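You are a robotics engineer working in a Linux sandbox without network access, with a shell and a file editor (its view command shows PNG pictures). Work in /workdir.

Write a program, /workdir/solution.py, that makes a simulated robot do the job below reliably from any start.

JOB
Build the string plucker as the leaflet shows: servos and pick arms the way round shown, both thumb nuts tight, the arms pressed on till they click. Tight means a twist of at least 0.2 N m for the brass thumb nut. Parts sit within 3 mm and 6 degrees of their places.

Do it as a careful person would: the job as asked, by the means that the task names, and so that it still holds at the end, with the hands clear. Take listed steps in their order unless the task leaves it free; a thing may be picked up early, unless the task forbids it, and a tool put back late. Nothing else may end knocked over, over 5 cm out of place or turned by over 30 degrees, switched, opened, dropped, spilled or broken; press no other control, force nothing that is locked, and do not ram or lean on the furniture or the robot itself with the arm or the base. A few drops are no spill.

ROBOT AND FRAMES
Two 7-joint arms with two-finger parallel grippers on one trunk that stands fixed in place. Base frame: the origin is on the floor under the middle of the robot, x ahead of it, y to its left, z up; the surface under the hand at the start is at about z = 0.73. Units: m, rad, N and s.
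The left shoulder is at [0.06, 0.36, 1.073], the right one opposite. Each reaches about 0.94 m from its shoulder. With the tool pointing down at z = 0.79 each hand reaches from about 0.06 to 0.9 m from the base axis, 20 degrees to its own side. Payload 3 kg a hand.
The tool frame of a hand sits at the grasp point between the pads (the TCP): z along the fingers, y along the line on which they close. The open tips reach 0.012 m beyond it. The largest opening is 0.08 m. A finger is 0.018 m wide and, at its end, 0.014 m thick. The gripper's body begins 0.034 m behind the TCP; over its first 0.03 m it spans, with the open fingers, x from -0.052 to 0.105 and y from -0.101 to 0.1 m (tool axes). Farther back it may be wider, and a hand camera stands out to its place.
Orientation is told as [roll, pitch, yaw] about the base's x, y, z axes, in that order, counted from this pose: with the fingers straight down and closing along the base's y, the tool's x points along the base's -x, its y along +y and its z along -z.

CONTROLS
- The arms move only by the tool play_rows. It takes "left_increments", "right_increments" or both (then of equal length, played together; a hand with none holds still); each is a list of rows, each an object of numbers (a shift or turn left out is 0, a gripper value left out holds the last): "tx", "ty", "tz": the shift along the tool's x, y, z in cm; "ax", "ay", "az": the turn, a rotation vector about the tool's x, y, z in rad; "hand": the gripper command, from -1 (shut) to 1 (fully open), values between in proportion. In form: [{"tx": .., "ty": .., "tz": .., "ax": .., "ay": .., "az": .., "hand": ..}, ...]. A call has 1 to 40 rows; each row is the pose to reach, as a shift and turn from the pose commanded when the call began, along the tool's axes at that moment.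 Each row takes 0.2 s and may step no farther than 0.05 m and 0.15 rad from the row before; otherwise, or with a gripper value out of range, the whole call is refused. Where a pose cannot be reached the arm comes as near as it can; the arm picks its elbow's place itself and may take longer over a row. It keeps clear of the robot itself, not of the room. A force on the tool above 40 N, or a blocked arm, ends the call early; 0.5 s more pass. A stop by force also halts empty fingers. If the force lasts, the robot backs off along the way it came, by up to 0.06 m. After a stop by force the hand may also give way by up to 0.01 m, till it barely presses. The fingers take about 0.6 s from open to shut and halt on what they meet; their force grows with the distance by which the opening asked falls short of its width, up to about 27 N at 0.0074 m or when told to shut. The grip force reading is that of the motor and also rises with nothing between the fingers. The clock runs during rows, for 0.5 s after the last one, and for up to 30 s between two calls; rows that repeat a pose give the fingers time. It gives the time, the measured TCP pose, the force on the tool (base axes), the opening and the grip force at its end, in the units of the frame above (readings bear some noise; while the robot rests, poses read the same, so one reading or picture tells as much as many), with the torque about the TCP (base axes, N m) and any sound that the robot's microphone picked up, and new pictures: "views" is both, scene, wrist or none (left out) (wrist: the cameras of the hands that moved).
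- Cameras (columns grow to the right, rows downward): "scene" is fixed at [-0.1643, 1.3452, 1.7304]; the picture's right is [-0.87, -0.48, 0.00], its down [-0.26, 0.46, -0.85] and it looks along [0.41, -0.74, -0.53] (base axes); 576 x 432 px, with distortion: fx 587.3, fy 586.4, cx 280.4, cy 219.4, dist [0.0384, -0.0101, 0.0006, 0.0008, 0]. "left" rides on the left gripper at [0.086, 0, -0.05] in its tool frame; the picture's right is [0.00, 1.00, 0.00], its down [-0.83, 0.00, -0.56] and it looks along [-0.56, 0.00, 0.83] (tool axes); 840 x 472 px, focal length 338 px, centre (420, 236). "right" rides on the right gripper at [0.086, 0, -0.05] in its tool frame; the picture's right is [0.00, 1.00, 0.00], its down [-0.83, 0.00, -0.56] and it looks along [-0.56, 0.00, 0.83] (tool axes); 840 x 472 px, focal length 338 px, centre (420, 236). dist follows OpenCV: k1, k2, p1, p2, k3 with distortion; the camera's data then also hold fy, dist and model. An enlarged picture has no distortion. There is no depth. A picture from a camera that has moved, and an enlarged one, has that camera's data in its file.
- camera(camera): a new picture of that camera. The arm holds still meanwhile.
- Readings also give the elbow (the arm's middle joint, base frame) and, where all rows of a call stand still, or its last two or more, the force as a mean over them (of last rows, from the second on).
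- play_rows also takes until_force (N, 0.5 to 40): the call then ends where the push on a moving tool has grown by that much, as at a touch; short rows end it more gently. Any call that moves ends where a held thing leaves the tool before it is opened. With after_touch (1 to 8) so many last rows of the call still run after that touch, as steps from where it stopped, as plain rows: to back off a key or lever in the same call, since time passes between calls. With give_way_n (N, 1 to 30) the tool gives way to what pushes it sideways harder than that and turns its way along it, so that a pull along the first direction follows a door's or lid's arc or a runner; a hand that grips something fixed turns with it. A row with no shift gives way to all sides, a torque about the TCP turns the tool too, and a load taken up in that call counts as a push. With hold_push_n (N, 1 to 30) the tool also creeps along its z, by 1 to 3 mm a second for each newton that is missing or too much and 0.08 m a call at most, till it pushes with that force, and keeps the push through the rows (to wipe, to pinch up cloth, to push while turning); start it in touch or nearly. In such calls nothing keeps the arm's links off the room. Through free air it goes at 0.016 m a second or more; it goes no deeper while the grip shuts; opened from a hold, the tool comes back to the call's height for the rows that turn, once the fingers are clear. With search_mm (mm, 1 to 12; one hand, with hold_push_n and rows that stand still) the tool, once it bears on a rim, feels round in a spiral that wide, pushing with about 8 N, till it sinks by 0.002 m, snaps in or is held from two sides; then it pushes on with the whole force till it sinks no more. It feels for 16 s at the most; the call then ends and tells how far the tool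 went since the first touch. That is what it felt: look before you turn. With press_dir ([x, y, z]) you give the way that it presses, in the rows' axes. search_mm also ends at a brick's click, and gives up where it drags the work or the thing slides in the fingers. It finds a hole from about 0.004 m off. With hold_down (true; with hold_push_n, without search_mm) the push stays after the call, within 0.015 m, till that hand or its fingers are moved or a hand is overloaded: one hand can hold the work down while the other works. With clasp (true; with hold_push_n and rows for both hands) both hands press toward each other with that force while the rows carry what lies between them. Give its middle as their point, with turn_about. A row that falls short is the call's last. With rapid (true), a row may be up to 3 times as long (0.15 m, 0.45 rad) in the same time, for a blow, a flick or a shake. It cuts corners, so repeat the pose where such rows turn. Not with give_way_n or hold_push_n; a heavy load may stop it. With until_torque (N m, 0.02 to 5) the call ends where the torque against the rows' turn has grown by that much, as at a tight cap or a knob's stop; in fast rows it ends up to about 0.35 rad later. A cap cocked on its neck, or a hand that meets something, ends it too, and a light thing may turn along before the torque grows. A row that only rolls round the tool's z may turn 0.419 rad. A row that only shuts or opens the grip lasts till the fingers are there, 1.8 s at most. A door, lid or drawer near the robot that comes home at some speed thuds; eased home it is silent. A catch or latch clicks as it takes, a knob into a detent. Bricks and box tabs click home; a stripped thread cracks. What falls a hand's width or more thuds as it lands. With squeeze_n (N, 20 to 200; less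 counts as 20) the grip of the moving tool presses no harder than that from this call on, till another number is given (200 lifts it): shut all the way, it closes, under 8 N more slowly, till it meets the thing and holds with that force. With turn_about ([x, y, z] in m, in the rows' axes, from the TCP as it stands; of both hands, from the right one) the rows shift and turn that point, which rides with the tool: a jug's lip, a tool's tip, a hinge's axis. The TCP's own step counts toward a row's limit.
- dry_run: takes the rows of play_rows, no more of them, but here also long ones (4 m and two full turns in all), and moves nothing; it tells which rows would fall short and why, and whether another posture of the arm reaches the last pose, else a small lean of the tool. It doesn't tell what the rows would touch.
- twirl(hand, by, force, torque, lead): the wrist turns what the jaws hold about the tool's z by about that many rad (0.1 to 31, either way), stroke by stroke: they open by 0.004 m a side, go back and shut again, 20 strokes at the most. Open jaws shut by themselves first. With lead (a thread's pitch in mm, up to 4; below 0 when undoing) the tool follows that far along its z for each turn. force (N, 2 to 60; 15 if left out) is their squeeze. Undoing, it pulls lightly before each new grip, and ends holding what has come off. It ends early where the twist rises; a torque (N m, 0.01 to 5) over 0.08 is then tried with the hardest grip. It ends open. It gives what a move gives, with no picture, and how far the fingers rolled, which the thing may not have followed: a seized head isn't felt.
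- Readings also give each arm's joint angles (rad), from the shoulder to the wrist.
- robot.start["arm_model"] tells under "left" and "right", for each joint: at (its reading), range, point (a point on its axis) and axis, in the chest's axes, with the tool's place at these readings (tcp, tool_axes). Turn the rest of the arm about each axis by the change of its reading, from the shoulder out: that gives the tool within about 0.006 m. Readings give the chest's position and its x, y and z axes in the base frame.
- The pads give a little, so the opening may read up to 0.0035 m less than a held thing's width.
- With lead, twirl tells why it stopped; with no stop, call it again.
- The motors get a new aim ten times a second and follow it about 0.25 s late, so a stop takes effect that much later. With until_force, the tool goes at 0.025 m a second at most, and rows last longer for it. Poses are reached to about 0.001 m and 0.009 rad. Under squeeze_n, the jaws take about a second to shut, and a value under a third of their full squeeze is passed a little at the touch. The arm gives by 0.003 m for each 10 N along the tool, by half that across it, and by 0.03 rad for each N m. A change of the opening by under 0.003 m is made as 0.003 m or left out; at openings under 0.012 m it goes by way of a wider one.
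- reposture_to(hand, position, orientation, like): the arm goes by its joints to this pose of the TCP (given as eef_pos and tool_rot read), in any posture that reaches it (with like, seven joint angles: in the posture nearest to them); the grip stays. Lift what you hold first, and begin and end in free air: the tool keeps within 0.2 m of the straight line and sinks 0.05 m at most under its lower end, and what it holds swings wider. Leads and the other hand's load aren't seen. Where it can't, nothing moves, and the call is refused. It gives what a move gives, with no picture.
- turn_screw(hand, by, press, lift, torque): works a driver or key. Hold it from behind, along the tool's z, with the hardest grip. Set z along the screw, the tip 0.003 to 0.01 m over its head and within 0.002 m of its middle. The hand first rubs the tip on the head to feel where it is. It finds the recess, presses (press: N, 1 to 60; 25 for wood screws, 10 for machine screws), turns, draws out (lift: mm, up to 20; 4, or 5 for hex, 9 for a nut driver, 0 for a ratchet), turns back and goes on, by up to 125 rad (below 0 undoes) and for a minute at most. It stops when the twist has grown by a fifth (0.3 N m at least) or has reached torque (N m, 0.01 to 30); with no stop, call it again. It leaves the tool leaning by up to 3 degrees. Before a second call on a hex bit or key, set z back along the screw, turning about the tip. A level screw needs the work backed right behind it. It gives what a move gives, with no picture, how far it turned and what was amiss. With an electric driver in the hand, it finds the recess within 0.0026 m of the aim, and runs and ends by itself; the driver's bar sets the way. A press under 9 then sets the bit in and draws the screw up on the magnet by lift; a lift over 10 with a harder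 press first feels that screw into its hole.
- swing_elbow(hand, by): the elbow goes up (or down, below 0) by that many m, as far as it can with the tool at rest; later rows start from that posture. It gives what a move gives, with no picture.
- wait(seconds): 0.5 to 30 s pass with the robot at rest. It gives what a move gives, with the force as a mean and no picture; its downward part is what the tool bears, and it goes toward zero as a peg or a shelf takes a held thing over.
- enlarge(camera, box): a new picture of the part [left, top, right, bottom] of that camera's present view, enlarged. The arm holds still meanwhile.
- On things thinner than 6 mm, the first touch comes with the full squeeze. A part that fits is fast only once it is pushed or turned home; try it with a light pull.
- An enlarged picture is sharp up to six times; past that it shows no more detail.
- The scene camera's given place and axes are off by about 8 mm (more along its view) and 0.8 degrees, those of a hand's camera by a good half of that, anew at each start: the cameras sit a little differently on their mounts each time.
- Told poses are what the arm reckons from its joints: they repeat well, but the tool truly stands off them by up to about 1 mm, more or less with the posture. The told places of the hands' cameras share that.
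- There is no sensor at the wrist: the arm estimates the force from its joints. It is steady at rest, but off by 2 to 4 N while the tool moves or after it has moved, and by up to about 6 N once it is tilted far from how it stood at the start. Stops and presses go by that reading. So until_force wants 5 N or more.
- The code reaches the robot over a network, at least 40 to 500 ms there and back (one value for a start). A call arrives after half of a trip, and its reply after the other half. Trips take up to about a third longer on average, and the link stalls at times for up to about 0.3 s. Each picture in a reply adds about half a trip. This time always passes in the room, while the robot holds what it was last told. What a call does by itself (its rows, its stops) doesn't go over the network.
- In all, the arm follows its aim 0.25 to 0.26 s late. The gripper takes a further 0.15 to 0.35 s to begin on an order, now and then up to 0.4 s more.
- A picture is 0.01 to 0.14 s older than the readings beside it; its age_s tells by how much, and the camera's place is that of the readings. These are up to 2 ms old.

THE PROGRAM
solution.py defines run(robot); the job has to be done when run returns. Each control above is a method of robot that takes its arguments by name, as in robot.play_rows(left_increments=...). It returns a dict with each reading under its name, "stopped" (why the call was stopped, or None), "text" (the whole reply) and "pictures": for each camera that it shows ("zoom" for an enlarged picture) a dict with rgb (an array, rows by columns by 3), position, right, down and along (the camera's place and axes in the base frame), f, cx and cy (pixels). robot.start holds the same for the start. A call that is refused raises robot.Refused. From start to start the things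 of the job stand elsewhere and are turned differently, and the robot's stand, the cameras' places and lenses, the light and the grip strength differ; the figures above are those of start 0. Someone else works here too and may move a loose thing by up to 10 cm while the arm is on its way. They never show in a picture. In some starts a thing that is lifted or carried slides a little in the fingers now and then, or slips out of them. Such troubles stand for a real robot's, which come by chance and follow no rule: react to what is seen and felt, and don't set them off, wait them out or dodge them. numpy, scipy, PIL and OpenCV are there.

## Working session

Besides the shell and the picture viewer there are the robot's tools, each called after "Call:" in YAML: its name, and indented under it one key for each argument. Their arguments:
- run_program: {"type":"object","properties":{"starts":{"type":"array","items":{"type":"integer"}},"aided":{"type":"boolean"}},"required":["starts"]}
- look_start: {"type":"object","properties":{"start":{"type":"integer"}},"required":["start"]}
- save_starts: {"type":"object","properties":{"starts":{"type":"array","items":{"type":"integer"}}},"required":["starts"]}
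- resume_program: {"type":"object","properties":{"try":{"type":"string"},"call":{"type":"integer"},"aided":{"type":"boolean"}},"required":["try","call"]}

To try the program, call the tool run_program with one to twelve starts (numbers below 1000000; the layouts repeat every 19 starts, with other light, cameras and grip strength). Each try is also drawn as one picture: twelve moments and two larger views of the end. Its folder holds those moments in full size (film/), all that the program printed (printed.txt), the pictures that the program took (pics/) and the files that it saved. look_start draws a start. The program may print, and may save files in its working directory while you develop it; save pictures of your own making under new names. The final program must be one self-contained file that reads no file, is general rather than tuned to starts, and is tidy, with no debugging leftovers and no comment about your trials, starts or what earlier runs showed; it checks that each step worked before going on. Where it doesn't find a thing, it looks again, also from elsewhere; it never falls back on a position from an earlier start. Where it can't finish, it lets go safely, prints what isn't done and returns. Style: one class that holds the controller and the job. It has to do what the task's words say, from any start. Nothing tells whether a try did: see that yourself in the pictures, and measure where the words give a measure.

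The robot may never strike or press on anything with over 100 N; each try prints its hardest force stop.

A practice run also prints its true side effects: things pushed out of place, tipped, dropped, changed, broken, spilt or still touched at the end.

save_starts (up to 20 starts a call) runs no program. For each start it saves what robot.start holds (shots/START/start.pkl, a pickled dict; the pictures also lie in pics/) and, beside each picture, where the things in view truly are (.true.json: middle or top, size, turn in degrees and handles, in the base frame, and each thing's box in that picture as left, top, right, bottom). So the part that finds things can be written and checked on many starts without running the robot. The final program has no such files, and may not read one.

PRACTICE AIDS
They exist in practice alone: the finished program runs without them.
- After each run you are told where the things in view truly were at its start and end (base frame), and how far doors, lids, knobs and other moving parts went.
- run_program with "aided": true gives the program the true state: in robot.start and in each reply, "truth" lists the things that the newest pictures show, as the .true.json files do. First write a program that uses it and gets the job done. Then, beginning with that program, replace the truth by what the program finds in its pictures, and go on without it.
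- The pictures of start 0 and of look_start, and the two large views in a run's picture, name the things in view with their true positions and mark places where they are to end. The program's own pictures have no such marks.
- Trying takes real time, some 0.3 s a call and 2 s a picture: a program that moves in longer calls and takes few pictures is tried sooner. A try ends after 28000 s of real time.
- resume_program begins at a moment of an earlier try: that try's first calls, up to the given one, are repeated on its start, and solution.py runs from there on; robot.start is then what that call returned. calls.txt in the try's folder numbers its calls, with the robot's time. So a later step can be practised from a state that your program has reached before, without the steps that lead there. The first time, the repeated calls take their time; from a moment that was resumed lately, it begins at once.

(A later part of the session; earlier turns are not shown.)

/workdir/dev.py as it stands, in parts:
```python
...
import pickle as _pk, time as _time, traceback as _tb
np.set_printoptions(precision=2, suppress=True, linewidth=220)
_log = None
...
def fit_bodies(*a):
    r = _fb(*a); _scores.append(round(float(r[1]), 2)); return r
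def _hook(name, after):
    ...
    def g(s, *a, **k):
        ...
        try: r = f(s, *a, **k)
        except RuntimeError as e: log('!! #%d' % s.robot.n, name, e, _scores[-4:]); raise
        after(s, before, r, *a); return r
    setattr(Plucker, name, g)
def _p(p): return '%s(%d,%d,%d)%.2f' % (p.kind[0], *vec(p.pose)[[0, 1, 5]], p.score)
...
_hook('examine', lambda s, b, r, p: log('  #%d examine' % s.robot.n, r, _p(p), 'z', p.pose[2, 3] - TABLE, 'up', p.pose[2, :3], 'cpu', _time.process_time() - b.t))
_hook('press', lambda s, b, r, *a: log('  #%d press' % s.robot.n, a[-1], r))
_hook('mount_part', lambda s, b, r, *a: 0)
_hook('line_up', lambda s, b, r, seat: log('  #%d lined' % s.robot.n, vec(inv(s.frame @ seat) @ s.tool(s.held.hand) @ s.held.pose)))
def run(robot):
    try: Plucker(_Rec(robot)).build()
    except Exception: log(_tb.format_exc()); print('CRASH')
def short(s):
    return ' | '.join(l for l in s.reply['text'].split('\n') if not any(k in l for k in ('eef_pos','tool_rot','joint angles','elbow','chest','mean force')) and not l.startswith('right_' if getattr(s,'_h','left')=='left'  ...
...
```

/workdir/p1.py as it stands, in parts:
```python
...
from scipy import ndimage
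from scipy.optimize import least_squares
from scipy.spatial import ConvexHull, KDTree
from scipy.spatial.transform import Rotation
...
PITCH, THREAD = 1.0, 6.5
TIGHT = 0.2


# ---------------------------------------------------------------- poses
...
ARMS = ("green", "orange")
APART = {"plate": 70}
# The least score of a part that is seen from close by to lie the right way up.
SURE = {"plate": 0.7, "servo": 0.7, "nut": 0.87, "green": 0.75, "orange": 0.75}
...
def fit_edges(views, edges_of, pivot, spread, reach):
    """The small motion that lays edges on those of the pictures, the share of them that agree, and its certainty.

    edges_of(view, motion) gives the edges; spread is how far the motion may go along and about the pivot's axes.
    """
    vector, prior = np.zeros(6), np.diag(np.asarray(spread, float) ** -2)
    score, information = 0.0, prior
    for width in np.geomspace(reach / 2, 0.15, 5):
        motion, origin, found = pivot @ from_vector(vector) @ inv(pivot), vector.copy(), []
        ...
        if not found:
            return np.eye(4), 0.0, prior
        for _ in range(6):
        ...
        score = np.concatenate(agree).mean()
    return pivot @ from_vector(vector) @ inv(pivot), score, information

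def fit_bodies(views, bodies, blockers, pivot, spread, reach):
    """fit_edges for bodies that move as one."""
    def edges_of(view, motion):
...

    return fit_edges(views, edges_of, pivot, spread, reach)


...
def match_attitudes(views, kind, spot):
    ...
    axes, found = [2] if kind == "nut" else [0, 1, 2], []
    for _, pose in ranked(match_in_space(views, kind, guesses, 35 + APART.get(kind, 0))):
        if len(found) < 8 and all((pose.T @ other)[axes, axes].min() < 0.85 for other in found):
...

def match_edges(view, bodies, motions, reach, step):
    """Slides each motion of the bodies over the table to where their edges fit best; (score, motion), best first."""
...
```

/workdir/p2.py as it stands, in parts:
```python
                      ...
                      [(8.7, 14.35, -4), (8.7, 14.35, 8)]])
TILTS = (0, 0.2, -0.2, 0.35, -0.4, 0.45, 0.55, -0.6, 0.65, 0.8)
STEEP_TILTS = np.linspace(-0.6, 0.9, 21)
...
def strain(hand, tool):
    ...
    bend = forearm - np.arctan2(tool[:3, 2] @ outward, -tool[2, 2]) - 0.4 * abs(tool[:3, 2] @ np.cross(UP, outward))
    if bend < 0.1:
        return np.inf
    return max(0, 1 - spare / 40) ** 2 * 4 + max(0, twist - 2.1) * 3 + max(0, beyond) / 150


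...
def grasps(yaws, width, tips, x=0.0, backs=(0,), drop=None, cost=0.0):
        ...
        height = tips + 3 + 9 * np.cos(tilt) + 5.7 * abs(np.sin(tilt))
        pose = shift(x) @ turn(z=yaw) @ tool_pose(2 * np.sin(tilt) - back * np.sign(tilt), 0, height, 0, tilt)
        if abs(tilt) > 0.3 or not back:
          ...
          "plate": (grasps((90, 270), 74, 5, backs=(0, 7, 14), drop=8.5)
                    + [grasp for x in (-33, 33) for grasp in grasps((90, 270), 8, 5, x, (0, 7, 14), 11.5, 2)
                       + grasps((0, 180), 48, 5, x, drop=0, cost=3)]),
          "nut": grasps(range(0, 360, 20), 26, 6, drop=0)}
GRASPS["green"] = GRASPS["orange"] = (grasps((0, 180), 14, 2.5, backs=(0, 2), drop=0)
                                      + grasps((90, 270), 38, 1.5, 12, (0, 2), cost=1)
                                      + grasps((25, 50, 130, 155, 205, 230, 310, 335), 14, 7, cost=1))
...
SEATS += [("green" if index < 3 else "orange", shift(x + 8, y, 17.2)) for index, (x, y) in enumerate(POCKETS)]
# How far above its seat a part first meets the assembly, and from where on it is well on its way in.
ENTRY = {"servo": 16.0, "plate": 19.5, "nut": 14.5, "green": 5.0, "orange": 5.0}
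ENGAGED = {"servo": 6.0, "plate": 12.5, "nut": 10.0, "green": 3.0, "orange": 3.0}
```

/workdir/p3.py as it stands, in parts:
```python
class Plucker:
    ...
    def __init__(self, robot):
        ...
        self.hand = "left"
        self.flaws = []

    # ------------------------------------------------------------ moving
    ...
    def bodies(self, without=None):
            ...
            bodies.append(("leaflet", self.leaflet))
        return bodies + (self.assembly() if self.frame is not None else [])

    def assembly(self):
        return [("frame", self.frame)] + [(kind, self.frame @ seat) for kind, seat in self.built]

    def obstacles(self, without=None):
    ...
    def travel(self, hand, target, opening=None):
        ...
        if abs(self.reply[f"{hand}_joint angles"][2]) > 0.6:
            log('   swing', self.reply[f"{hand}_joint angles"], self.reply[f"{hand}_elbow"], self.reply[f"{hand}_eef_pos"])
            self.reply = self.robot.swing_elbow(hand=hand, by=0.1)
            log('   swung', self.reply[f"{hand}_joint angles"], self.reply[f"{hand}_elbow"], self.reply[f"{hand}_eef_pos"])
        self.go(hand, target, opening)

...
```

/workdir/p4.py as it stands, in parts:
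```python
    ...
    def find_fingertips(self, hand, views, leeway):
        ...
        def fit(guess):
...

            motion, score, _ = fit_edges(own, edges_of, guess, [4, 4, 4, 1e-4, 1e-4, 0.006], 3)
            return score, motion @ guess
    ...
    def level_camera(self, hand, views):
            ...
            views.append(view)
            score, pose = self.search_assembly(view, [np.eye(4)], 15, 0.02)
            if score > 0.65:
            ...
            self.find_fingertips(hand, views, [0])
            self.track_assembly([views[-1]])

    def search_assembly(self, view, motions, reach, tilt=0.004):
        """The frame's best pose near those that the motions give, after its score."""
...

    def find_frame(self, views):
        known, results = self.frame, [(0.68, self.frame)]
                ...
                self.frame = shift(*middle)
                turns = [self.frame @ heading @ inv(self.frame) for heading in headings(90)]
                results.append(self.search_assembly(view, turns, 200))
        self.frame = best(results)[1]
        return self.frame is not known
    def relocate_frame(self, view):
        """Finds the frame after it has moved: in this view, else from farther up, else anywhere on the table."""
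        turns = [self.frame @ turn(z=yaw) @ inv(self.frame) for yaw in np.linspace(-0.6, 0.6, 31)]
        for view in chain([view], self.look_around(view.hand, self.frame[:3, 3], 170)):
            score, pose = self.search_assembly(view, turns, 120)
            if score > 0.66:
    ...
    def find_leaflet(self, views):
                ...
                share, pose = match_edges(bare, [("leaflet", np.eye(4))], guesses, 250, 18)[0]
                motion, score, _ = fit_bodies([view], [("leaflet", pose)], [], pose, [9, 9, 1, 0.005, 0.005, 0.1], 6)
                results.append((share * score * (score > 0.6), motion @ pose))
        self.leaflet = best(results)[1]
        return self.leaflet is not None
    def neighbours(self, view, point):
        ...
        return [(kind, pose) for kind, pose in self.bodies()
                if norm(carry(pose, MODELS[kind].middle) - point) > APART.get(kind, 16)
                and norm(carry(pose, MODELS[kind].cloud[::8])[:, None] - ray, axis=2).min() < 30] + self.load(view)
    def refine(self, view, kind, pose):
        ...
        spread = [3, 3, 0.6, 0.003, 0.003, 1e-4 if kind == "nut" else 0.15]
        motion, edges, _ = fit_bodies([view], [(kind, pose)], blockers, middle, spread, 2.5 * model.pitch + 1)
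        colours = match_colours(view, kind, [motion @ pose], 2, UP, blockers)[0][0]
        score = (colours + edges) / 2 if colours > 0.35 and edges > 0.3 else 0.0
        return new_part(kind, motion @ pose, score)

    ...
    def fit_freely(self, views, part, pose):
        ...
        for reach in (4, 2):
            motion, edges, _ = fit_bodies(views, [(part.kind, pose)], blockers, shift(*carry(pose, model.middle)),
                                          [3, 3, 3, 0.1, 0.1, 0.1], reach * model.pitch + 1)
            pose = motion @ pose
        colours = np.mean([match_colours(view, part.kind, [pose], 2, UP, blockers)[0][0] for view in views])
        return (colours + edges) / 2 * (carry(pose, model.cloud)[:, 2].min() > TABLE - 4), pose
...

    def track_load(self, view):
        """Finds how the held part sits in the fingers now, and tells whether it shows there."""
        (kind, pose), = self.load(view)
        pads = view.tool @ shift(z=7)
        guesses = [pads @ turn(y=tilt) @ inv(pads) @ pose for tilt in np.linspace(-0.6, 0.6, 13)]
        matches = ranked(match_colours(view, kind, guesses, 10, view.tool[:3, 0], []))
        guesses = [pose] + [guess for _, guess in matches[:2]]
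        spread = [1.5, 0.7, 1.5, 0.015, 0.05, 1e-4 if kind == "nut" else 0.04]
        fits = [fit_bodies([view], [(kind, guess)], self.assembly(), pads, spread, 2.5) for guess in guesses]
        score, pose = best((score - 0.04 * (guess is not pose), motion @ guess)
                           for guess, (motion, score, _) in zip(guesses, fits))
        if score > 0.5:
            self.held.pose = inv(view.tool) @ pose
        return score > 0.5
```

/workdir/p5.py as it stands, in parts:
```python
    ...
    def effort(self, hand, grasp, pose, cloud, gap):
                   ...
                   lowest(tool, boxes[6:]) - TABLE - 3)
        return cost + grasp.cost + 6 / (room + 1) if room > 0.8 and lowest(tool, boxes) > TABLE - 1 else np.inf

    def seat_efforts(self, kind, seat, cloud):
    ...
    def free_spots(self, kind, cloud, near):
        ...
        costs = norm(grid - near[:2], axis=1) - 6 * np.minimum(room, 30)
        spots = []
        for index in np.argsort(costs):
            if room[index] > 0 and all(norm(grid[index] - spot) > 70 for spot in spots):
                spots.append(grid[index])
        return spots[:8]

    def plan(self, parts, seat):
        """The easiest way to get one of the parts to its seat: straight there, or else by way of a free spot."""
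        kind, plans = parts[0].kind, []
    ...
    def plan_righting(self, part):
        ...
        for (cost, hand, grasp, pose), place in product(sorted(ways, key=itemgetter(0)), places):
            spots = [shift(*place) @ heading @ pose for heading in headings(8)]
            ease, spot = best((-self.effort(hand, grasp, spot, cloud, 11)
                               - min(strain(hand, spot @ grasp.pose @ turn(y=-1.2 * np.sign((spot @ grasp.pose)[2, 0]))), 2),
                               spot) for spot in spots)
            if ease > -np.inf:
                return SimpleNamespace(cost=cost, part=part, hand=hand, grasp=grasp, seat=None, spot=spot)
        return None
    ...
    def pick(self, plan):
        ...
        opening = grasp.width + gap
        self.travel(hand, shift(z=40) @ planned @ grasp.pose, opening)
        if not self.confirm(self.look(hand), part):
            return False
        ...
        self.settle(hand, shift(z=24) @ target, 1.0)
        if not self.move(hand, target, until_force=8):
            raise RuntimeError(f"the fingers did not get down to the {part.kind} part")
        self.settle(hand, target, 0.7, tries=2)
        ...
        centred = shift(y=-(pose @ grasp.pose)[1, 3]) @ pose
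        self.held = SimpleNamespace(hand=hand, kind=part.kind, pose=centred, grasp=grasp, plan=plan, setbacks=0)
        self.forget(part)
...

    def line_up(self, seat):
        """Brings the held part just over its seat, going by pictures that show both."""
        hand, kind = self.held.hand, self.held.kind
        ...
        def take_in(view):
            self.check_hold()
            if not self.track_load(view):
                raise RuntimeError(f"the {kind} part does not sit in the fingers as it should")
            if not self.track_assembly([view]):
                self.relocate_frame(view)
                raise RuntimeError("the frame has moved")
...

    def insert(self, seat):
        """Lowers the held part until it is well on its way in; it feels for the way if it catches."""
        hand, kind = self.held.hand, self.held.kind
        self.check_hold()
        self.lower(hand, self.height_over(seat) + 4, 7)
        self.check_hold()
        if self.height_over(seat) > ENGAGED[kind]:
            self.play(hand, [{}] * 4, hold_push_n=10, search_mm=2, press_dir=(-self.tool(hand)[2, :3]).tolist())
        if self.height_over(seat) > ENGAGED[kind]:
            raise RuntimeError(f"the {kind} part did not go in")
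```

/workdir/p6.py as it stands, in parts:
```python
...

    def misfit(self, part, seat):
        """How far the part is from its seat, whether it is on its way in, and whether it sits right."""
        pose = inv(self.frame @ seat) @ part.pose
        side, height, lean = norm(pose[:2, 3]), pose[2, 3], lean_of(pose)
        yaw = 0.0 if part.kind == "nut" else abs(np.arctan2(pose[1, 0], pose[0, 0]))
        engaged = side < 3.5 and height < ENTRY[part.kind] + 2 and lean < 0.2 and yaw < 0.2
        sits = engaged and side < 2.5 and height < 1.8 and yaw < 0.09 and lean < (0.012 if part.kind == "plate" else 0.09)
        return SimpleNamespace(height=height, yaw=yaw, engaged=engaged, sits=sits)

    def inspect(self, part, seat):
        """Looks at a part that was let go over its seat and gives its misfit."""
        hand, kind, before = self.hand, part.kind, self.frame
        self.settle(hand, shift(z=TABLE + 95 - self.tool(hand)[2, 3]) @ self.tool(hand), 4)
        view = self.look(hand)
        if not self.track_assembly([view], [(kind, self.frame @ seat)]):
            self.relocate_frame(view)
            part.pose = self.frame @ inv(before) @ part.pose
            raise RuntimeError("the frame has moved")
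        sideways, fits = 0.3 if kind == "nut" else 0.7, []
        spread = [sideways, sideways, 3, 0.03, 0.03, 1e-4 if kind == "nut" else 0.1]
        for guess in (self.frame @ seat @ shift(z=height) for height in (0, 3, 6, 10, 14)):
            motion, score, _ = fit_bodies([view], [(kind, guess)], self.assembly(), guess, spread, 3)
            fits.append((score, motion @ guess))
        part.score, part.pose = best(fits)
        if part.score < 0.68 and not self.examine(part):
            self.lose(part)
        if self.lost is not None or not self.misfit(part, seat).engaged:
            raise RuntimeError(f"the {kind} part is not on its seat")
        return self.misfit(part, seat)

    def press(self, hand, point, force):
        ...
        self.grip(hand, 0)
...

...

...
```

```bash
cd /workdir && export OPENBLAS_NUM_THREADS=1 && cat > /tmp/e.py <<'E'
import sys; sys.path.insert(0,'.')
from ed import *
# ---- p1
sub('p1.py',
 ('from scipy.optimize import least_squares\n',''),
 ('''    """The small motion that lays edges on those of the pictures, the share of them that agree, and its certainty.
''','''    """The small motion that lays edges on those of the pictures, after the share of them that agree then.
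'''),
 ('''    vector, prior = np.zeros(6), np.diag(np.asarray(spread, float) ** -2)
    score, information = 0.0, prior
''','''    vector, prior, score = np.zeros(6), np.diag(np.asarray(spread, float) ** -2), 0.0
'''),
 ('return np.eye(4), 0.0, prior','return 0.0, np.eye(4)'),
 ('return pivot @ from_vector(vector) @ inv(pivot), score, information','return score, pivot @ from_vector(vector) @ inv(pivot)'),
 ('"""fit_edges for bodies that move as one."""','"""fit_edges for bodies that move as one; gives the score and the first body\'s new pose."""'),
 ('    return fit_edges(views, edges_of, pivot, spread, reach)\n','    score, motion = fit_edges(views, edges_of, pivot, spread, reach)\n    return score, motion @ bodies[0][1]\n'),
 ('APART = {"plate": 70}\n','# Two sightings nearer than this to each other are of the same part.\nAPART = {"plate": 70, "servo": 16, "nut": 16, "green": 26, "orange": 26}\n'),
 ('35 + APART.get(kind, 0)','105 if kind == "plate" else 35'),
)
# ---- p2
sub('p2.py',
 ('''    if bend < 0.1:
        return np.inf
    return max(0, 1 - spare / 40) ** 2 * 4 + max(0, twist - 2.1) * 3 + max(0, beyond) / 150
''','''    if bend < -0.12:
        return np.inf
    return max(0, 1 - spare / 40) ** 2 * 4 + max(0, twist - 2.1) * 3 + max(0, 0.1 - bend) * 20 + max(0, beyond) / 150
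'''),
 ('2 * np.sin(tilt) - back * np.sign(tilt)','2 * np.sin(tilt) + back * np.sign(tilt)'),
 ('0.55, -0.6, 0.65, 0.8)','-0.5, 0.55, -0.6, 0.65, 0.72, 0.8)'),
 ('''grasps((90, 270), 8, 5, x, (0, 7, 14), 11.5, 2)
                       + grasps((0, 180), 48, 5, x, drop=0, cost=3)''','''grasps((90, 270), 8, 5, x, (0, 7, 14), 11.5, 2)
                       + grasps((90, 270), 8, 7.5, x, (0, 7), 9, 4) + grasps((0, 180), 48, 5, x, drop=0, cost=3)'''),
 ('38, 1.5, 12, (0, 2), cost=1','38, 1.5, 12, (0, 2, 5), cost=1'),
 ('''"plate": 12.5, "nut": 10.0, "green": 3.0, "orange": 3.0}''','''"plate": 10.2, "nut": 10.0, "green": 3.0, "orange": 3.0}'''),
)
# ---- p3
sub('p3.py',
 ('''        self.flaws = []
''','''        self.failed = []
        self.flaws = []
'''),
 ('''            log('   swing', self.reply[f"{hand}_joint angles"], self.reply[f"{hand}_elbow"], self.reply[f"{hand}_eef_pos"])
''',''),
 ('''            log('   swung', self.reply[f"{hand}_joint angles"], self.reply[f"{hand}_elbow"], self.reply[f"{hand}_eef_pos"])
''',''),
)
open('p3.py','a').write('''
    def look_down(self, point):
        """A close view of the point: from over where the hand is, else with the hand that gets there best."""
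        tool = self.tool(self.hand)
        if norm((tool[:3, 3] - point)[:2]) < 60:
            self.settle(self.hand, shift(z=TABLE + 95 - tool[2, 3]) @ tool, 4)
            return self.look(self.hand)
        for view in self.look_around("left" if point[1] > 0 else "right", point, TABLE + 105 - point[2]):
            return view
        raise RuntimeError("the frame is out of reach")

''')
# ---- p4
sub('p4.py',
 ('motion, score, _ = fit_edges(own,','score, motion = fit_edges(own,'),
 ('self.track_assembly([views[-1]])','self.track_assembly(views[-1])'),
 ('APART.get(kind, 16)','APART[kind]'),
 ('> APART[kind]\n','> APART.get(kind, 0)\n'),
 ('''        motion, edges, _ = fit_bodies([view], [(kind, pose)], blockers, middle, spread, 2.5 * model.pitch + 1)
        colours = match_colours(view, kind, [motion @ pose], 2, UP, blockers)[0][0]
''','''        edges, pose = fit_bodies([view], [(kind, pose)], blockers, middle, spread, 2.5 * model.pitch + 1)
        colours = match_colours(view, kind, [pose], 2, UP, blockers)[0][0]
'''),
 ('new_part(kind, motion @ pose, score)','new_part(kind, pose, score)'),
 ('''            motion, edges, _ = fit_bodies(views, [(part.kind, pose)], blockers, shift(*carry(pose, model.middle)),
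                                          [3, 3, 3, 0.1, 0.1, 0.1], reach * model.pitch + 1)
            pose = motion @ pose
''','''            edges, pose = fit_bodies(views, [(part.kind, pose)], blockers, shift(*carry(pose, model.middle)),
                                     [3, 3, 3, 0.1, 0.1, 0.1], reach * model.pitch + 1)
'''),
)
cut('p4.py','    def search_assembly','    def find_frame','''    def search_assembly(self, view, yaws, reach, tilt=0.004):
        """The frame's best pose, turned by one of the yaws and slid by up to reach, after its score."""
        bare = SimpleNamespace(**{**vars(view), "fingers": []})
        turned = [self.frame @ turn(z=yaw) for yaw in yaws]
        results = [(0.0, self.frame)]
        for share, pose in match_edges(bare, self.assembly(np.eye(4)), turned, reach, 22)[:4]:
            for width in (6, 2):
                score, pose = fit_bodies([view], self.assembly(pose), self.load(view), pose,
                                         [9, 9, 3, tilt, tilt, 0.1], width)
            results.append((score * (share > 0.3), pose))
        return best(results)

    def track_assembly(self, view, additions=((),)):
        """Fits the frame anew, with one of the additions on it; False if it is no longer where it was."""
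        level = shift(*self.frame[:2, 3], TABLE + BLOCK) @ turn(z=np.arctan2(self.frame[1, 0], self.frame[0, 0]))
        score, pose = best(fit_bodies([view], self.assembly(level, addition), self.load(view), level,
                                      [4, 4, 1.5, 0.003, 0.003, 0.04], reach)
                           for addition, reach in product(additions, (2, 5)))
        if score < 0.5 or score < 0.7 and score < self.search_assembly(view, NEAR_YAWS, 120)[0] - 0.05:
            return False
        self.frame = pose
        return True

''')
sub('p4.py',
 ('''                turns = [self.frame @ heading @ inv(self.frame) for heading in headings(90)]
                results.append(self.search_assembly(view, turns, 200))
''','''                results.append(self.search_assembly(view, np.radians(np.arange(0, 360, 4)), 200))
'''),
 ('''        turns = [self.frame @ turn(z=yaw) @ inv(self.frame) for yaw in np.linspace(-0.6, 0.6, 31)]
''',''),
 ('self.search_assembly(view, turns, 120)','self.search_assembly(view, NEAR_YAWS, 120)'),
 ('self.search_assembly(view, [np.eye(4)], 15, 0.02)','self.search_assembly(view, [0], 15, 0.02)'),
 ('''                motion, score, _ = fit_bodies([view], [("leaflet", pose)], [], pose, [9, 9, 1, 0.005, 0.005, 0.1], 6)
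                results.append((share * score * (score > 0.6), motion @ pose))
''','''                score, pose = fit_bodies([view], [("leaflet", pose)], [], pose, [9, 9, 1, 0.005, 0.005, 0.1], 6)
                results.append((share * score * (score > 0.6), pose))
'''),
)
cut('p4.py','    def track_load',None,'''    def track_load(self, view):
        """Finds how the held part sits in the fingers now, and tells whether it shows there."""
        (kind, pose), = self.load(view)
        pads = view.tool @ shift(z=7)
        spins = np.linspace(-0.8, 0.8, 11) if kind in ARMS else [0]
        guesses = [pads @ turn(y=tilt) @ inv(pads) @ pose @ turn(z=spin)
                   for tilt, spin in product(np.linspace(-0.6, 0.6, 13), spins)]
        matches = ranked(match_colours(view, kind, guesses, 10, view.tool[:3, 0], []))
        spread = [1.5, 0.7, 1.5, 0.015, 0.05, 1e-4 if kind == "nut" else 0.04]
        (score, pose), *others = [fit_bodies([view], [(kind, guess)], self.assembly(self.frame), pads, spread, 2.5)
                                  for _, guess in [(1.0, pose)] + matches[:4]]
        score, pose = best([(score + 0.04, pose)] + others)
        if score > 0.78:
            self.held.pose = inv(view.tool) @ pose
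        return score > 0.78

''')
sub('p3.py',
 ('(self.assembly() if self.frame is not None else [])','(self.assembly(self.frame) if self.frame is not None else [])'),
 ('''    def assembly(self):
        return [("frame", self.frame)] + [(kind, self.frame @ seat) for kind, seat in self.built]
''','''    def assembly(self, frame, addition=()):
        return [("frame", frame)] + [(kind, frame @ seat) for kind, seat in [*self.built, *addition]]
'''))
sub('p1.py',('TIGHT = 0.2\n','TIGHT = 0.2\nNEAR_YAWS = np.linspace(-0.6, 0.6, 31)\n'))
E
python /tmp/e.py; grep -n "assembly()\|least_squares\|APART" p?.py;  (python t7.py 5 3 12 & python t7.py 9 15 0; wait)
```

```text
p1.py:196:APART = {"plate": 70, "servo": 16, "nut": 16, "green": 26, "orange": 26}
p4.py:98:                if norm(carry(pose, MODELS[kind].middle) - point) > APART.get(kind, 0)
p4.py:132:            middle, apart = MODELS[kind].middle, APART[kind]
p6.py:24:            motion, score, _ = fit_bodies([view], [(kind, guess)], self.assembly(), guess, spread, 3)
9 20s sL1 sR3t-11/32 sR4 sL1 sL2 sL12t-28/32> sR1 pR20t31/8 nL1 nR1 gL2 gR4 gR2 oR7> oL3 oR7t20/14 oR7t20/14
15 17s sL1 sL1 sR3 sL1 sL1 sL5 pR14t31/8 nL1 nR1 gL2 gL4 gR3 oL5 oR3 oR8t20/14
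0 11s sL1 sL1 sL1 sL1 sL1 sL1 pL5t11/74 nL1 nR1 gL4t11/14 gL7t20/14 gR6> gL2 oR4 oR4 oR7t-11/14> oL3
5 23s sR1 sR4 sL6t-11/32> sR1 sL2 sL5t11/32 sL5> sR1 pL12t31/74 nL2 nR2 gR2 gL6> gR2 gR17t41/38> gR2 oR2 oR5t11/14 oR9t20/14
3 21s sL1 sL1 sL1 sL5> sL1 sL6t20/32 sL12t-28/16> sL1 pL10t20/74 nR2 nL3 gL2 gL2 gR6> gL2 oR3 oR3 oR9t-11/14
12 21s sR3t-11/32 sR2 sR2 sL3 sL5t-23/32 sR6t20/32 pR12t26/8 nL9t20/26> nL3 nR1 gR3 gR2 gR2 oR5t-11/14 oR5t-11/14 oR4
```

```bash
cd /workdir && export OPENBLAS_NUM_THREADS=1 && cat > /tmp/e.py <<'E'
import sys; sys.path.insert(0,'.')
from ed import *
cut('p1.py','def match_edges',None,'''def match_edges(view, bodies, poses, reach, step):
    """Slides the bodies over the table from each pose to where their edges fit best; (score, pose), best first."""
    ticks = np.arange(-reach, reach + 1, 5.0)
    slides = np.array(list(product(ticks, ticks, [0.0])))
    maps, results = edge_maps(view), []
    _, height, width = maps.shape
    lens = view.pose[:3, :3] @ [[view.focal, 0, 0], [0, view.focal, 0], [*view.centre + 0.5, 1]]
    for pose in poses:
        points, directions = outline(view, [(kind, pose @ place) for kind, place in bodies], step)
        dx, dy = (project(view, points + directions) - project(view, points)).T
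        layers = (np.arctan2(dy, dx) * 8 / np.pi).round().astype(np.int32) % 8
        u, v, w = np.float32((points - view.pose[:3, 3]) @ lens).T[:, :, None] + np.float32(slides @ lens).T[:, None]
        w = np.maximum(w, 1)
        rows, columns = np.clip(v / w, 0, height - 1).astype(np.int32), np.clip(u / w, 0, width - 1).astype(np.int32)
        votes = maps.take((layers[:, None] * height + rows) * width + columns).sum(0)
        results.append((votes.max() / max(len(points), 1), shift(*slides[votes.argmax()]) @ pose))
    return ranked(results)


''')
sub('p2.py',('''# How far above its seat a part first meets the assembly, and from where on it is well on its way in.
''','''# How far above its seat a part first meets the assembly, is well on its way in, and may be let go at the most.
'''),
('''"green": 3.0, "orange": 3.0}
''','''"green": 3.0, "orange": 3.0}
GUIDED = {**ENGAGED, "plate": 13.0}
'''))
sub('p5.py',
 ('''        return cost + grasp.cost + 6 / (room + 1) if room > 0.8 and lowest(tool, boxes) > TABLE - 1 else np.inf
''','''        cost += grasp.cost + 1.5 * sum(plan.hand == hand and plan.grasp is grasp for plan in self.failed)
        return cost + 6 / (room + 1) if room > 0.8 and lowest(tool, boxes) > TABLE - 1 else np.inf
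'''),
 ('''            spots = [shift(*place) @ heading @ pose for heading in headings(8)]
            ease, spot = best((-self.effort(hand, grasp, spot, cloud, 11)
                               - min(strain(hand, spot @ grasp.pose @ turn(y=-1.2 * np.sign((spot @ grasp.pose)[2, 0]))), 2),
                               spot) for spot in spots)
            if ease > -np.inf:
''','''            spots = []
            for spot in (shift(*place) @ heading @ pose for heading in headings(8)):
                tool = spot @ grasp.pose
                from_other_side = min(strain(hand, tool @ turn(y=-1.2 * np.sign(tool[2, 0]))), 2)
                spots.append((-self.effort(hand, grasp, spot, cloud, 11) - from_other_side, spot))
            ease, spot = best(spots)
            if ease > -np.inf:
'''),
 ('''        if not self.move(hand, target, until_force=8):
''','''        if not any(self.move(hand, target, until_force=8) for _ in range(2)):
'''),
 ('''        self.travel(hand, shift(z=40) @ planned @ grasp.pose, opening)
''','''        self.current = plan
        self.travel(hand, shift(z=40) @ planned @ grasp.pose, opening)
'''),
 ('''            if not self.track_load(view):
                raise RuntimeError(f"the {kind} part does not sit in the fingers as it should")
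            if not self.track_assembly([view]):
''','''            if not self.track_load(view) or not self.has_room(seat):
                raise RuntimeError(f"the {kind} part does not sit in the fingers as it should")
            if not self.track_assembly(view):
'''),
 ('''    def line_up(self, seat):
''','''    def has_room(self, seat):
        """Whether the held part sits as it was taken, or else leaves the hand room to mount it all the same."""
        held = self.held
        grasp = SimpleNamespace(pose=inv(held.pose), width=held.grasp.width, cost=0)
        pose = self.frame @ shift(z=held.grasp.drop + 1) @ seat
        return (norm(to_vector(held.pose @ held.grasp.pose) * [1, 1, 1, 25, 25, 25]) < 4
                or self.effort(held.hand, grasp, pose, self.obstacles(), 0) < np.inf)

    def line_up(self, seat):
'''),
)
cut('p5.py','    def insert',None,'''    def insert(self, seat):
        """Lowers the held part until it is well on its way in; it feels for the way if it catches."""
        hand, kind = self.held.hand, self.held.kind
        engaged = max(ENGAGED[kind], self.held.grasp.drop + 1)
        self.check_hold()
        for _ in range(2):
            if self.height_over(seat) > engaged:
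                self.lower(hand, self.height_over(seat) + 5, 7)
                self.check_hold()
        if self.height_over(seat) > engaged:
            self.play(hand, [{}] * 4, hold_push_n=10, search_mm=2, press_dir=(-self.tool(hand)[2, :3]).tolist())
        if not -3 < self.height_over(seat) < GUIDED[kind]:
            raise RuntimeError(f"the {kind} part did not go in")

''')
cut('p6.py','    def misfit','    def fasten_arm','''    def misfit(self, part, seat):
        """How far the part is from its seat, whether it is on its way in, and whether it sits right."""
        pose = inv(self.frame @ seat) @ part.pose
        side, height, lean = norm(pose[:2, 3]), pose[2, 3], lean_of(pose)
        yaw = 0.0 if part.kind == "nut" else abs(np.arctan2(pose[1, 0], pose[0, 0]))
        engaged = side < 3.5 and height < ENTRY[part.kind] + 2 and lean < 0.2 and yaw < 0.2
        sits = side < 2.5 and height < 1.8 and yaw < 0.09 and lean < (0.012 if part.kind == "plate" else 0.09)
        return SimpleNamespace(height=height, yaw=yaw, engaged=engaged, sits=sits)

    def inspect(self, part, seat):
        """Looks at a part that was let go over its seat and gives its misfit."""
        kind, before = part.kind, self.frame
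        view = self.look_down(carry(self.frame, seat[:3, 3]))
        seats = [seat @ shift(z=height) for height in (0, 3, 6, 10.5, 14)]
        stayed = self.track_assembly(view, [[(kind, raised)] for raised in seats[:4 if kind == "plate" else 1]])
        spread = [0.3, 0.3, 3, 0.03, 0.03, 1e-4] if kind == "nut" else [0.7, 0.7, 3, 0.03, 0.03, 0.1]
        part.score, part.pose = best(fit_bodies([view], [(kind, self.frame @ raised)], self.assembly(self.frame),
                                                self.frame @ raised, spread, 3) for raised in seats)
        if not stayed and kind != "plate":
            self.relocate_frame(view)
            part.pose = self.frame @ inv(before) @ part.pose
            raise RuntimeError("the frame has moved")
        if not (stayed and part.score > 0.68 or self.examine(part)):
            self.lose(part)
        if self.lost is not None or not self.misfit(part, seat).engaged:
            raise RuntimeError(f"the {kind} part is not on its seat")
        return self.misfit(part, seat)

    def press(self, point, force, **options):
        """Presses on a point with the shut fingertips, and tells whether a click was heard."""
        cloud, ways = self.obstacles(), []
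        for hand, yaw, tilt in product(HANDS, np.arange(4) * np.pi / 2, (0, 0.2, -0.2)):
            tool = self.frame @ tool_pose(*point + 8 * UP, yaw, tilt) @ shift(5.7 * np.sign(tilt), 0, -9)
            ease = 3 * min(clearance(tool, hand_boxes(0), cloud), 3) - strain(hand, tool) - 25 * abs(tilt)
            ways.append((ease + (3 + tool[:3, 0] @ self.tool(hand)[:3, 0]) * (hand == self.hand), hand, tool))
        _, hand, target = best(ways)
        self.travel(hand, shift(z=14) @ target)
        self.grip(hand, 0)
        self.settle(hand, target, 0.8)
        self.play(hand, [{}] * 12, hold_push_n=force, press_dir=(-target[2, :3]).tolist(), **options)
        clicked = any(sound in str(self.reply.get("heard")) for sound in ("snap", "click"))
        self.settle(hand, shift(z=20) @ target, 3)
        return clicked

    def fasten_flat(self, part, seat):
        """Works a servo or the plate down where it has not dropped home by itself."""
        for point in [(-33, 0, 12.8), (33, 0, 12.8)] if part.kind == "plate" else [(-8, 0, 30)]:
            if self.inspect(part, seat).sits:
                return True
            self.press(carry(inv(self.frame) @ part.pose, np.array(point)), 12)
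        return self.inspect(part, seat).sits

''')
sub('p6.py',
 ('self.press(self.hand, carry(seat, 14 * UP), force)','self.press(carry(seat, 14 * UP), force)'),
 ('''        tw = []
        for lift in np.arange(height, 0, (last - first) / (2 * np.pi) * PITCH):
            tw.append(self.stroke(hand, tool_pose(*place(lift), first), tool_pose(*place(lift - 1.5), last)))
        log('   run', first - last, np.array(tw))
''','''        for lift in np.arange(height, -0.7, (last - first) / (2 * np.pi) * PITCH):
            self.stroke(hand, tool_pose(*place(lift), first), tool_pose(*place(lift - 1.5), last))
'''),
 ('np.arange(45)','np.arange(90)'),
 ("        log('   twists', first - last, np.array(twists[3:]))\n",''),
 ('''        self.built.append((kind, seat))
''','''        self.built.append((kind, seat))
        self.failed.clear()
'''),
 ('''        hand, held = self.hand, self.held
''','''        hand, held = self.hand, self.held
        self.failed += [self.current] if self.current else []
'''),
 ('(RuntimeError, self.robot.Refused) as setback','(RuntimeError, ValueError, cv2.error, self.robot.Refused) as setback'),
)
sub('p3.py',('        self.failed = []\n','        self.current = None\n        self.failed = []\n'))
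sub('p5.py',('grasp=grasp, plan=plan, setbacks=0','grasp=grasp, setbacks=0'))
sub('p6.py',('self.held.plan','self.current'))
sub('dev.py',('round(float(r[1]), 2)','round(float(r[0]), 2)'),
 ("""_hook('mount_part', lambda s, b, r, *a: 0)
""","""_hook('mount_part', lambda s, b, r, *a: 0)
_tw = []
_hook('stroke', lambda s, b, r, *a: _tw.append(r))
_hook('run_down', lambda s, b, r, *a: (log('   run', np.array(_tw)), _tw.clear()))
_hook('tighten', lambda s, b, r, *a: (log('   twists', np.array(_tw)), _tw.clear()))
"""),
 ("        except RuntimeError as e: log('!! #%d' % s.robot.n, name, e, _scores[-4:]); raise\n","        except RuntimeError as e: log('!! #%d' % s.robot.n, name, e, _scores[-4:]); raise\n        except (ValueError, cv2.error, s.robot.Refused) as e: log('!!', _tb.format_exc()[-600:]); raise\n"),
 ("log('  #%d press' % s.robot.n, a[-1], r)","log('  #%d press' % s.robot.n, a[-1], s.hand, 'lean %.2f' % lean_of(s.tool(s.hand) @ DOWN), r)"),
 ("linewidth=220","linewidth=620"))
E
python /tmp/e.py; sh build.sh; cat > /tmp/t.py <<'E'
import sys; sys.path.insert(0,'.')
from off import *
import re
# replay the load and frame tracking on the last batch's pictures
part=int(sys.argv[1]); n=0
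for r in sorted(glob.glob('runs/023_*'))[part::2]:
    for l in open(r+'/log.txt'):
        m=re.match(r'  #(\d+) load \[([\d., ]+)\] \[([-\d. ]+)\]',l)
        if m:
            old=max(map(float,m[2].split(','))); d=np.array(m[3].split(),float); dev=norm(d*[1,1,1,.44,.44,.44])
            if old<.87 or dev>3.5:
                v=ldv(f'{r}/v{int(m[1]):03d}.pkl'); s=restore(v); t=time.time(); ok=s.track_load(v)
                print(r[-2:],m[1],s.held.kind,old,d,'->',ok,vec(s.held.pose@s.held.grasp.pose),s.held.plan.seat is not None and s.has_room(s.held.plan.seat),'%.1fs'%(time.time()-t))
        m=re.match(r'  #(\d+) frame \[([\d.]+), ([\d.]+)',l)
        if m and max(float(m[2]),float(m[3]))<.66:
            v=ldv(f'{r}/v{int(m[1]):03d}.pkl'); s=restore(v); k,seat=SEATS[len(s.built)]; F=s.frame; t=time.time()
            add=((),) if s.held else [[(k,seat@shift(z=h))] for h in ((0,3,6,10.5) if k=='plate' else (0,))]
            if k=='plate':
                n+=1
                if n>2: continue
            ok=s.track_assembly(v,add); print(r[-2:],m[1],'frame',k,m[2],m[3],ok,vec(inv(F)@s.frame),'%.1fs'%(time.time()-t),end=' ')
            o=[]
            for d in ((10,0),(0,10),(33,0),(-20,0),(66,10)):
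                s.frame=F@shift(*d); ok=s.track_assembly(v,add); o.append(round(norm((s.frame-F)[:3,3])) if ok else '-')
            print(*o)
E
(python /tmp/t.py 0 > /tmp/o0 & python /tmp/t.py 1 > /tmp/o1; wait; cat /tmp/o0 /tmp/o1)
```

```text
78 250 frame nut 0.63 0.62 True [-0.4   0.45  0.38  0.02 -0.41  0.16] 1.8s - - - - -
80 196 servo 0.92 [-1.12 -0.05  4.92 -0.07  0.85 -0.03] -> True [-1.02 -0.05  4.87 -0.07  0.68 -0.01] True 0.2s
80 199 servo 1.0 [-0.42  0.02  4.47 -0.19  0.22 -0.24] -> True [-0.42  0.02  4.47 -0.19  0.22 -0.24] True 0.3s
80 217 plate 0.87 [-0.65 -0.01  6.33  0.1  -0.68  0.08] -> True [-0.65 -0.01  6.33  0.1  -0.68  0.08] True 0.4s
80 219 plate 0.89 [-0.64  0.    6.34  0.1  -0.7   0.08] -> True [-0.64  0.    6.34  0.1  -0.7   0.08] True 0.4s
84 278 frame plate 0.5 0.35 True [-0.61  0.26  0.97  0.25  0.1  -0.15] 1.2s 9 - - - -
84 319 frame plate 0.0 0.0 False [ 0.  0. -0. -0.  0. -0.] 0.1s - - - - -
88 79 servo 0.99 [-0.61 -0.01  4.72 -0.27  0.76 -0.23] -> True [-0.61 -0.01  4.72 -0.27  0.76 -0.23] True 0.2s
88 334 frame nut 0.62 0.62 True [ 0.21 -0.1   1.46 -0.06 -0.66 -0.05] 1.8s - - - - -
77 162 plate 0.85 [-0.15  0.06  0.08 -0.   -0.09  0.06] -> True [-0.15  0.06  0.08 -0.   -0.09  0.06] True 0.4s
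77 332 frame nut 0.62 0.62 True [-0.04  0.4  -0.41 -0.    0.28 -0.01] 1.8s - - - - -
77 569 orange 0.98 [-1.64  0.39  2.11 -0.76 -9.44  1.85] -> True [-1.5   0.33  1.13 -0.44 -2.12  1.21] False 0.3s
79 305 frame nut 0.6 0.59 True [-0.01 -0.07 -1.    0.36  0.7   0.14] 1.8s - - - - -
79 311 frame nut 0.58 0.58 True [ 0.42  0.19 -0.95 -0.73 -0.81  0.22] 1.9s - - - - -
79 340 frame nut 0.6 0.59 True [ 0.1   1.23  0.4   0.    0.53 -0.03] 1.9s - - - - -
82 101 servo 0.97 [-0.13 -0.14  4.05 -0.26  1.04 -0.48] -> True [-0.13 -0.14  4.05 -0.26  1.04 -0.48] True 0.2s
82 104 servo 0.99 [ 0.31 -0.18  3.85 -0.37  0.62 -0.56] -> True [ 0.31 -0.18  3.85 -0.37  0.62 -0.56] True 0.2s
82 142 servo 0.94 [ 0.97 -0.08  3.37 -0.01 -0.47 -0.16] -> True [ 0.97 -0.08  3.37 -0.01 -0.47 -0.16] True 0.2s
82 546 orange 0.67 [-0.76  0.1   1.01  0.84 -1.88 -0.16] -> True [  1.26   0.26  -0.15   3.1   -0.59 -15.29] True 0.3s
82 549 orange 0.67 [-4.53  0.23 -1.42  3.07 31.76  3.57] -> True [  0.98   0.21   0.02   3.03  -0.7  -15.24] True 0.3s
82 560 orange 0.72 [-3.52  2.22  0.05  5.49 54.16 -1.71] -> True [  0.36   0.27  -0.52   2.22   5.76 -13.94] True 0.3s
82 563 orange 0.62 [ -4.29   4.21 -12.76   8.59  40.39  -3.86] -> False [-3.52  2.22  0.05  5.49 54.16 -1.71] False 0.3s
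82 574 orange 0.85 [ -5.76   1.83  -2.32   9.61  53.64 -10.64] -> True [ -8.02   1.25   0.02   2.67  56.84 -11.15] False 0.3s
86 153 plate 0.86 [-1.6  -0.05 -0.46  0.08  0.2  -0.09] -> True [-1.6  -0.05 -0.46  0.08  0.2  -0.09] True 0.4s
86 301 frame nut 0.63 0.6 True [ 0.32  0.54  0.3   0.25 -0.17  0.07] 1.7s - - - - -
91 262 frame nut 0.62 0.62 True [ 0.21 -0.08  0.35 -0.09 -0.05 -0.21] 1.7s - - - - -
91 460 frame green 0.64 0.64 True [-0.74 -0.83 -1.46 -1.58  0.06  0.07] 2.3s - - - - -
```

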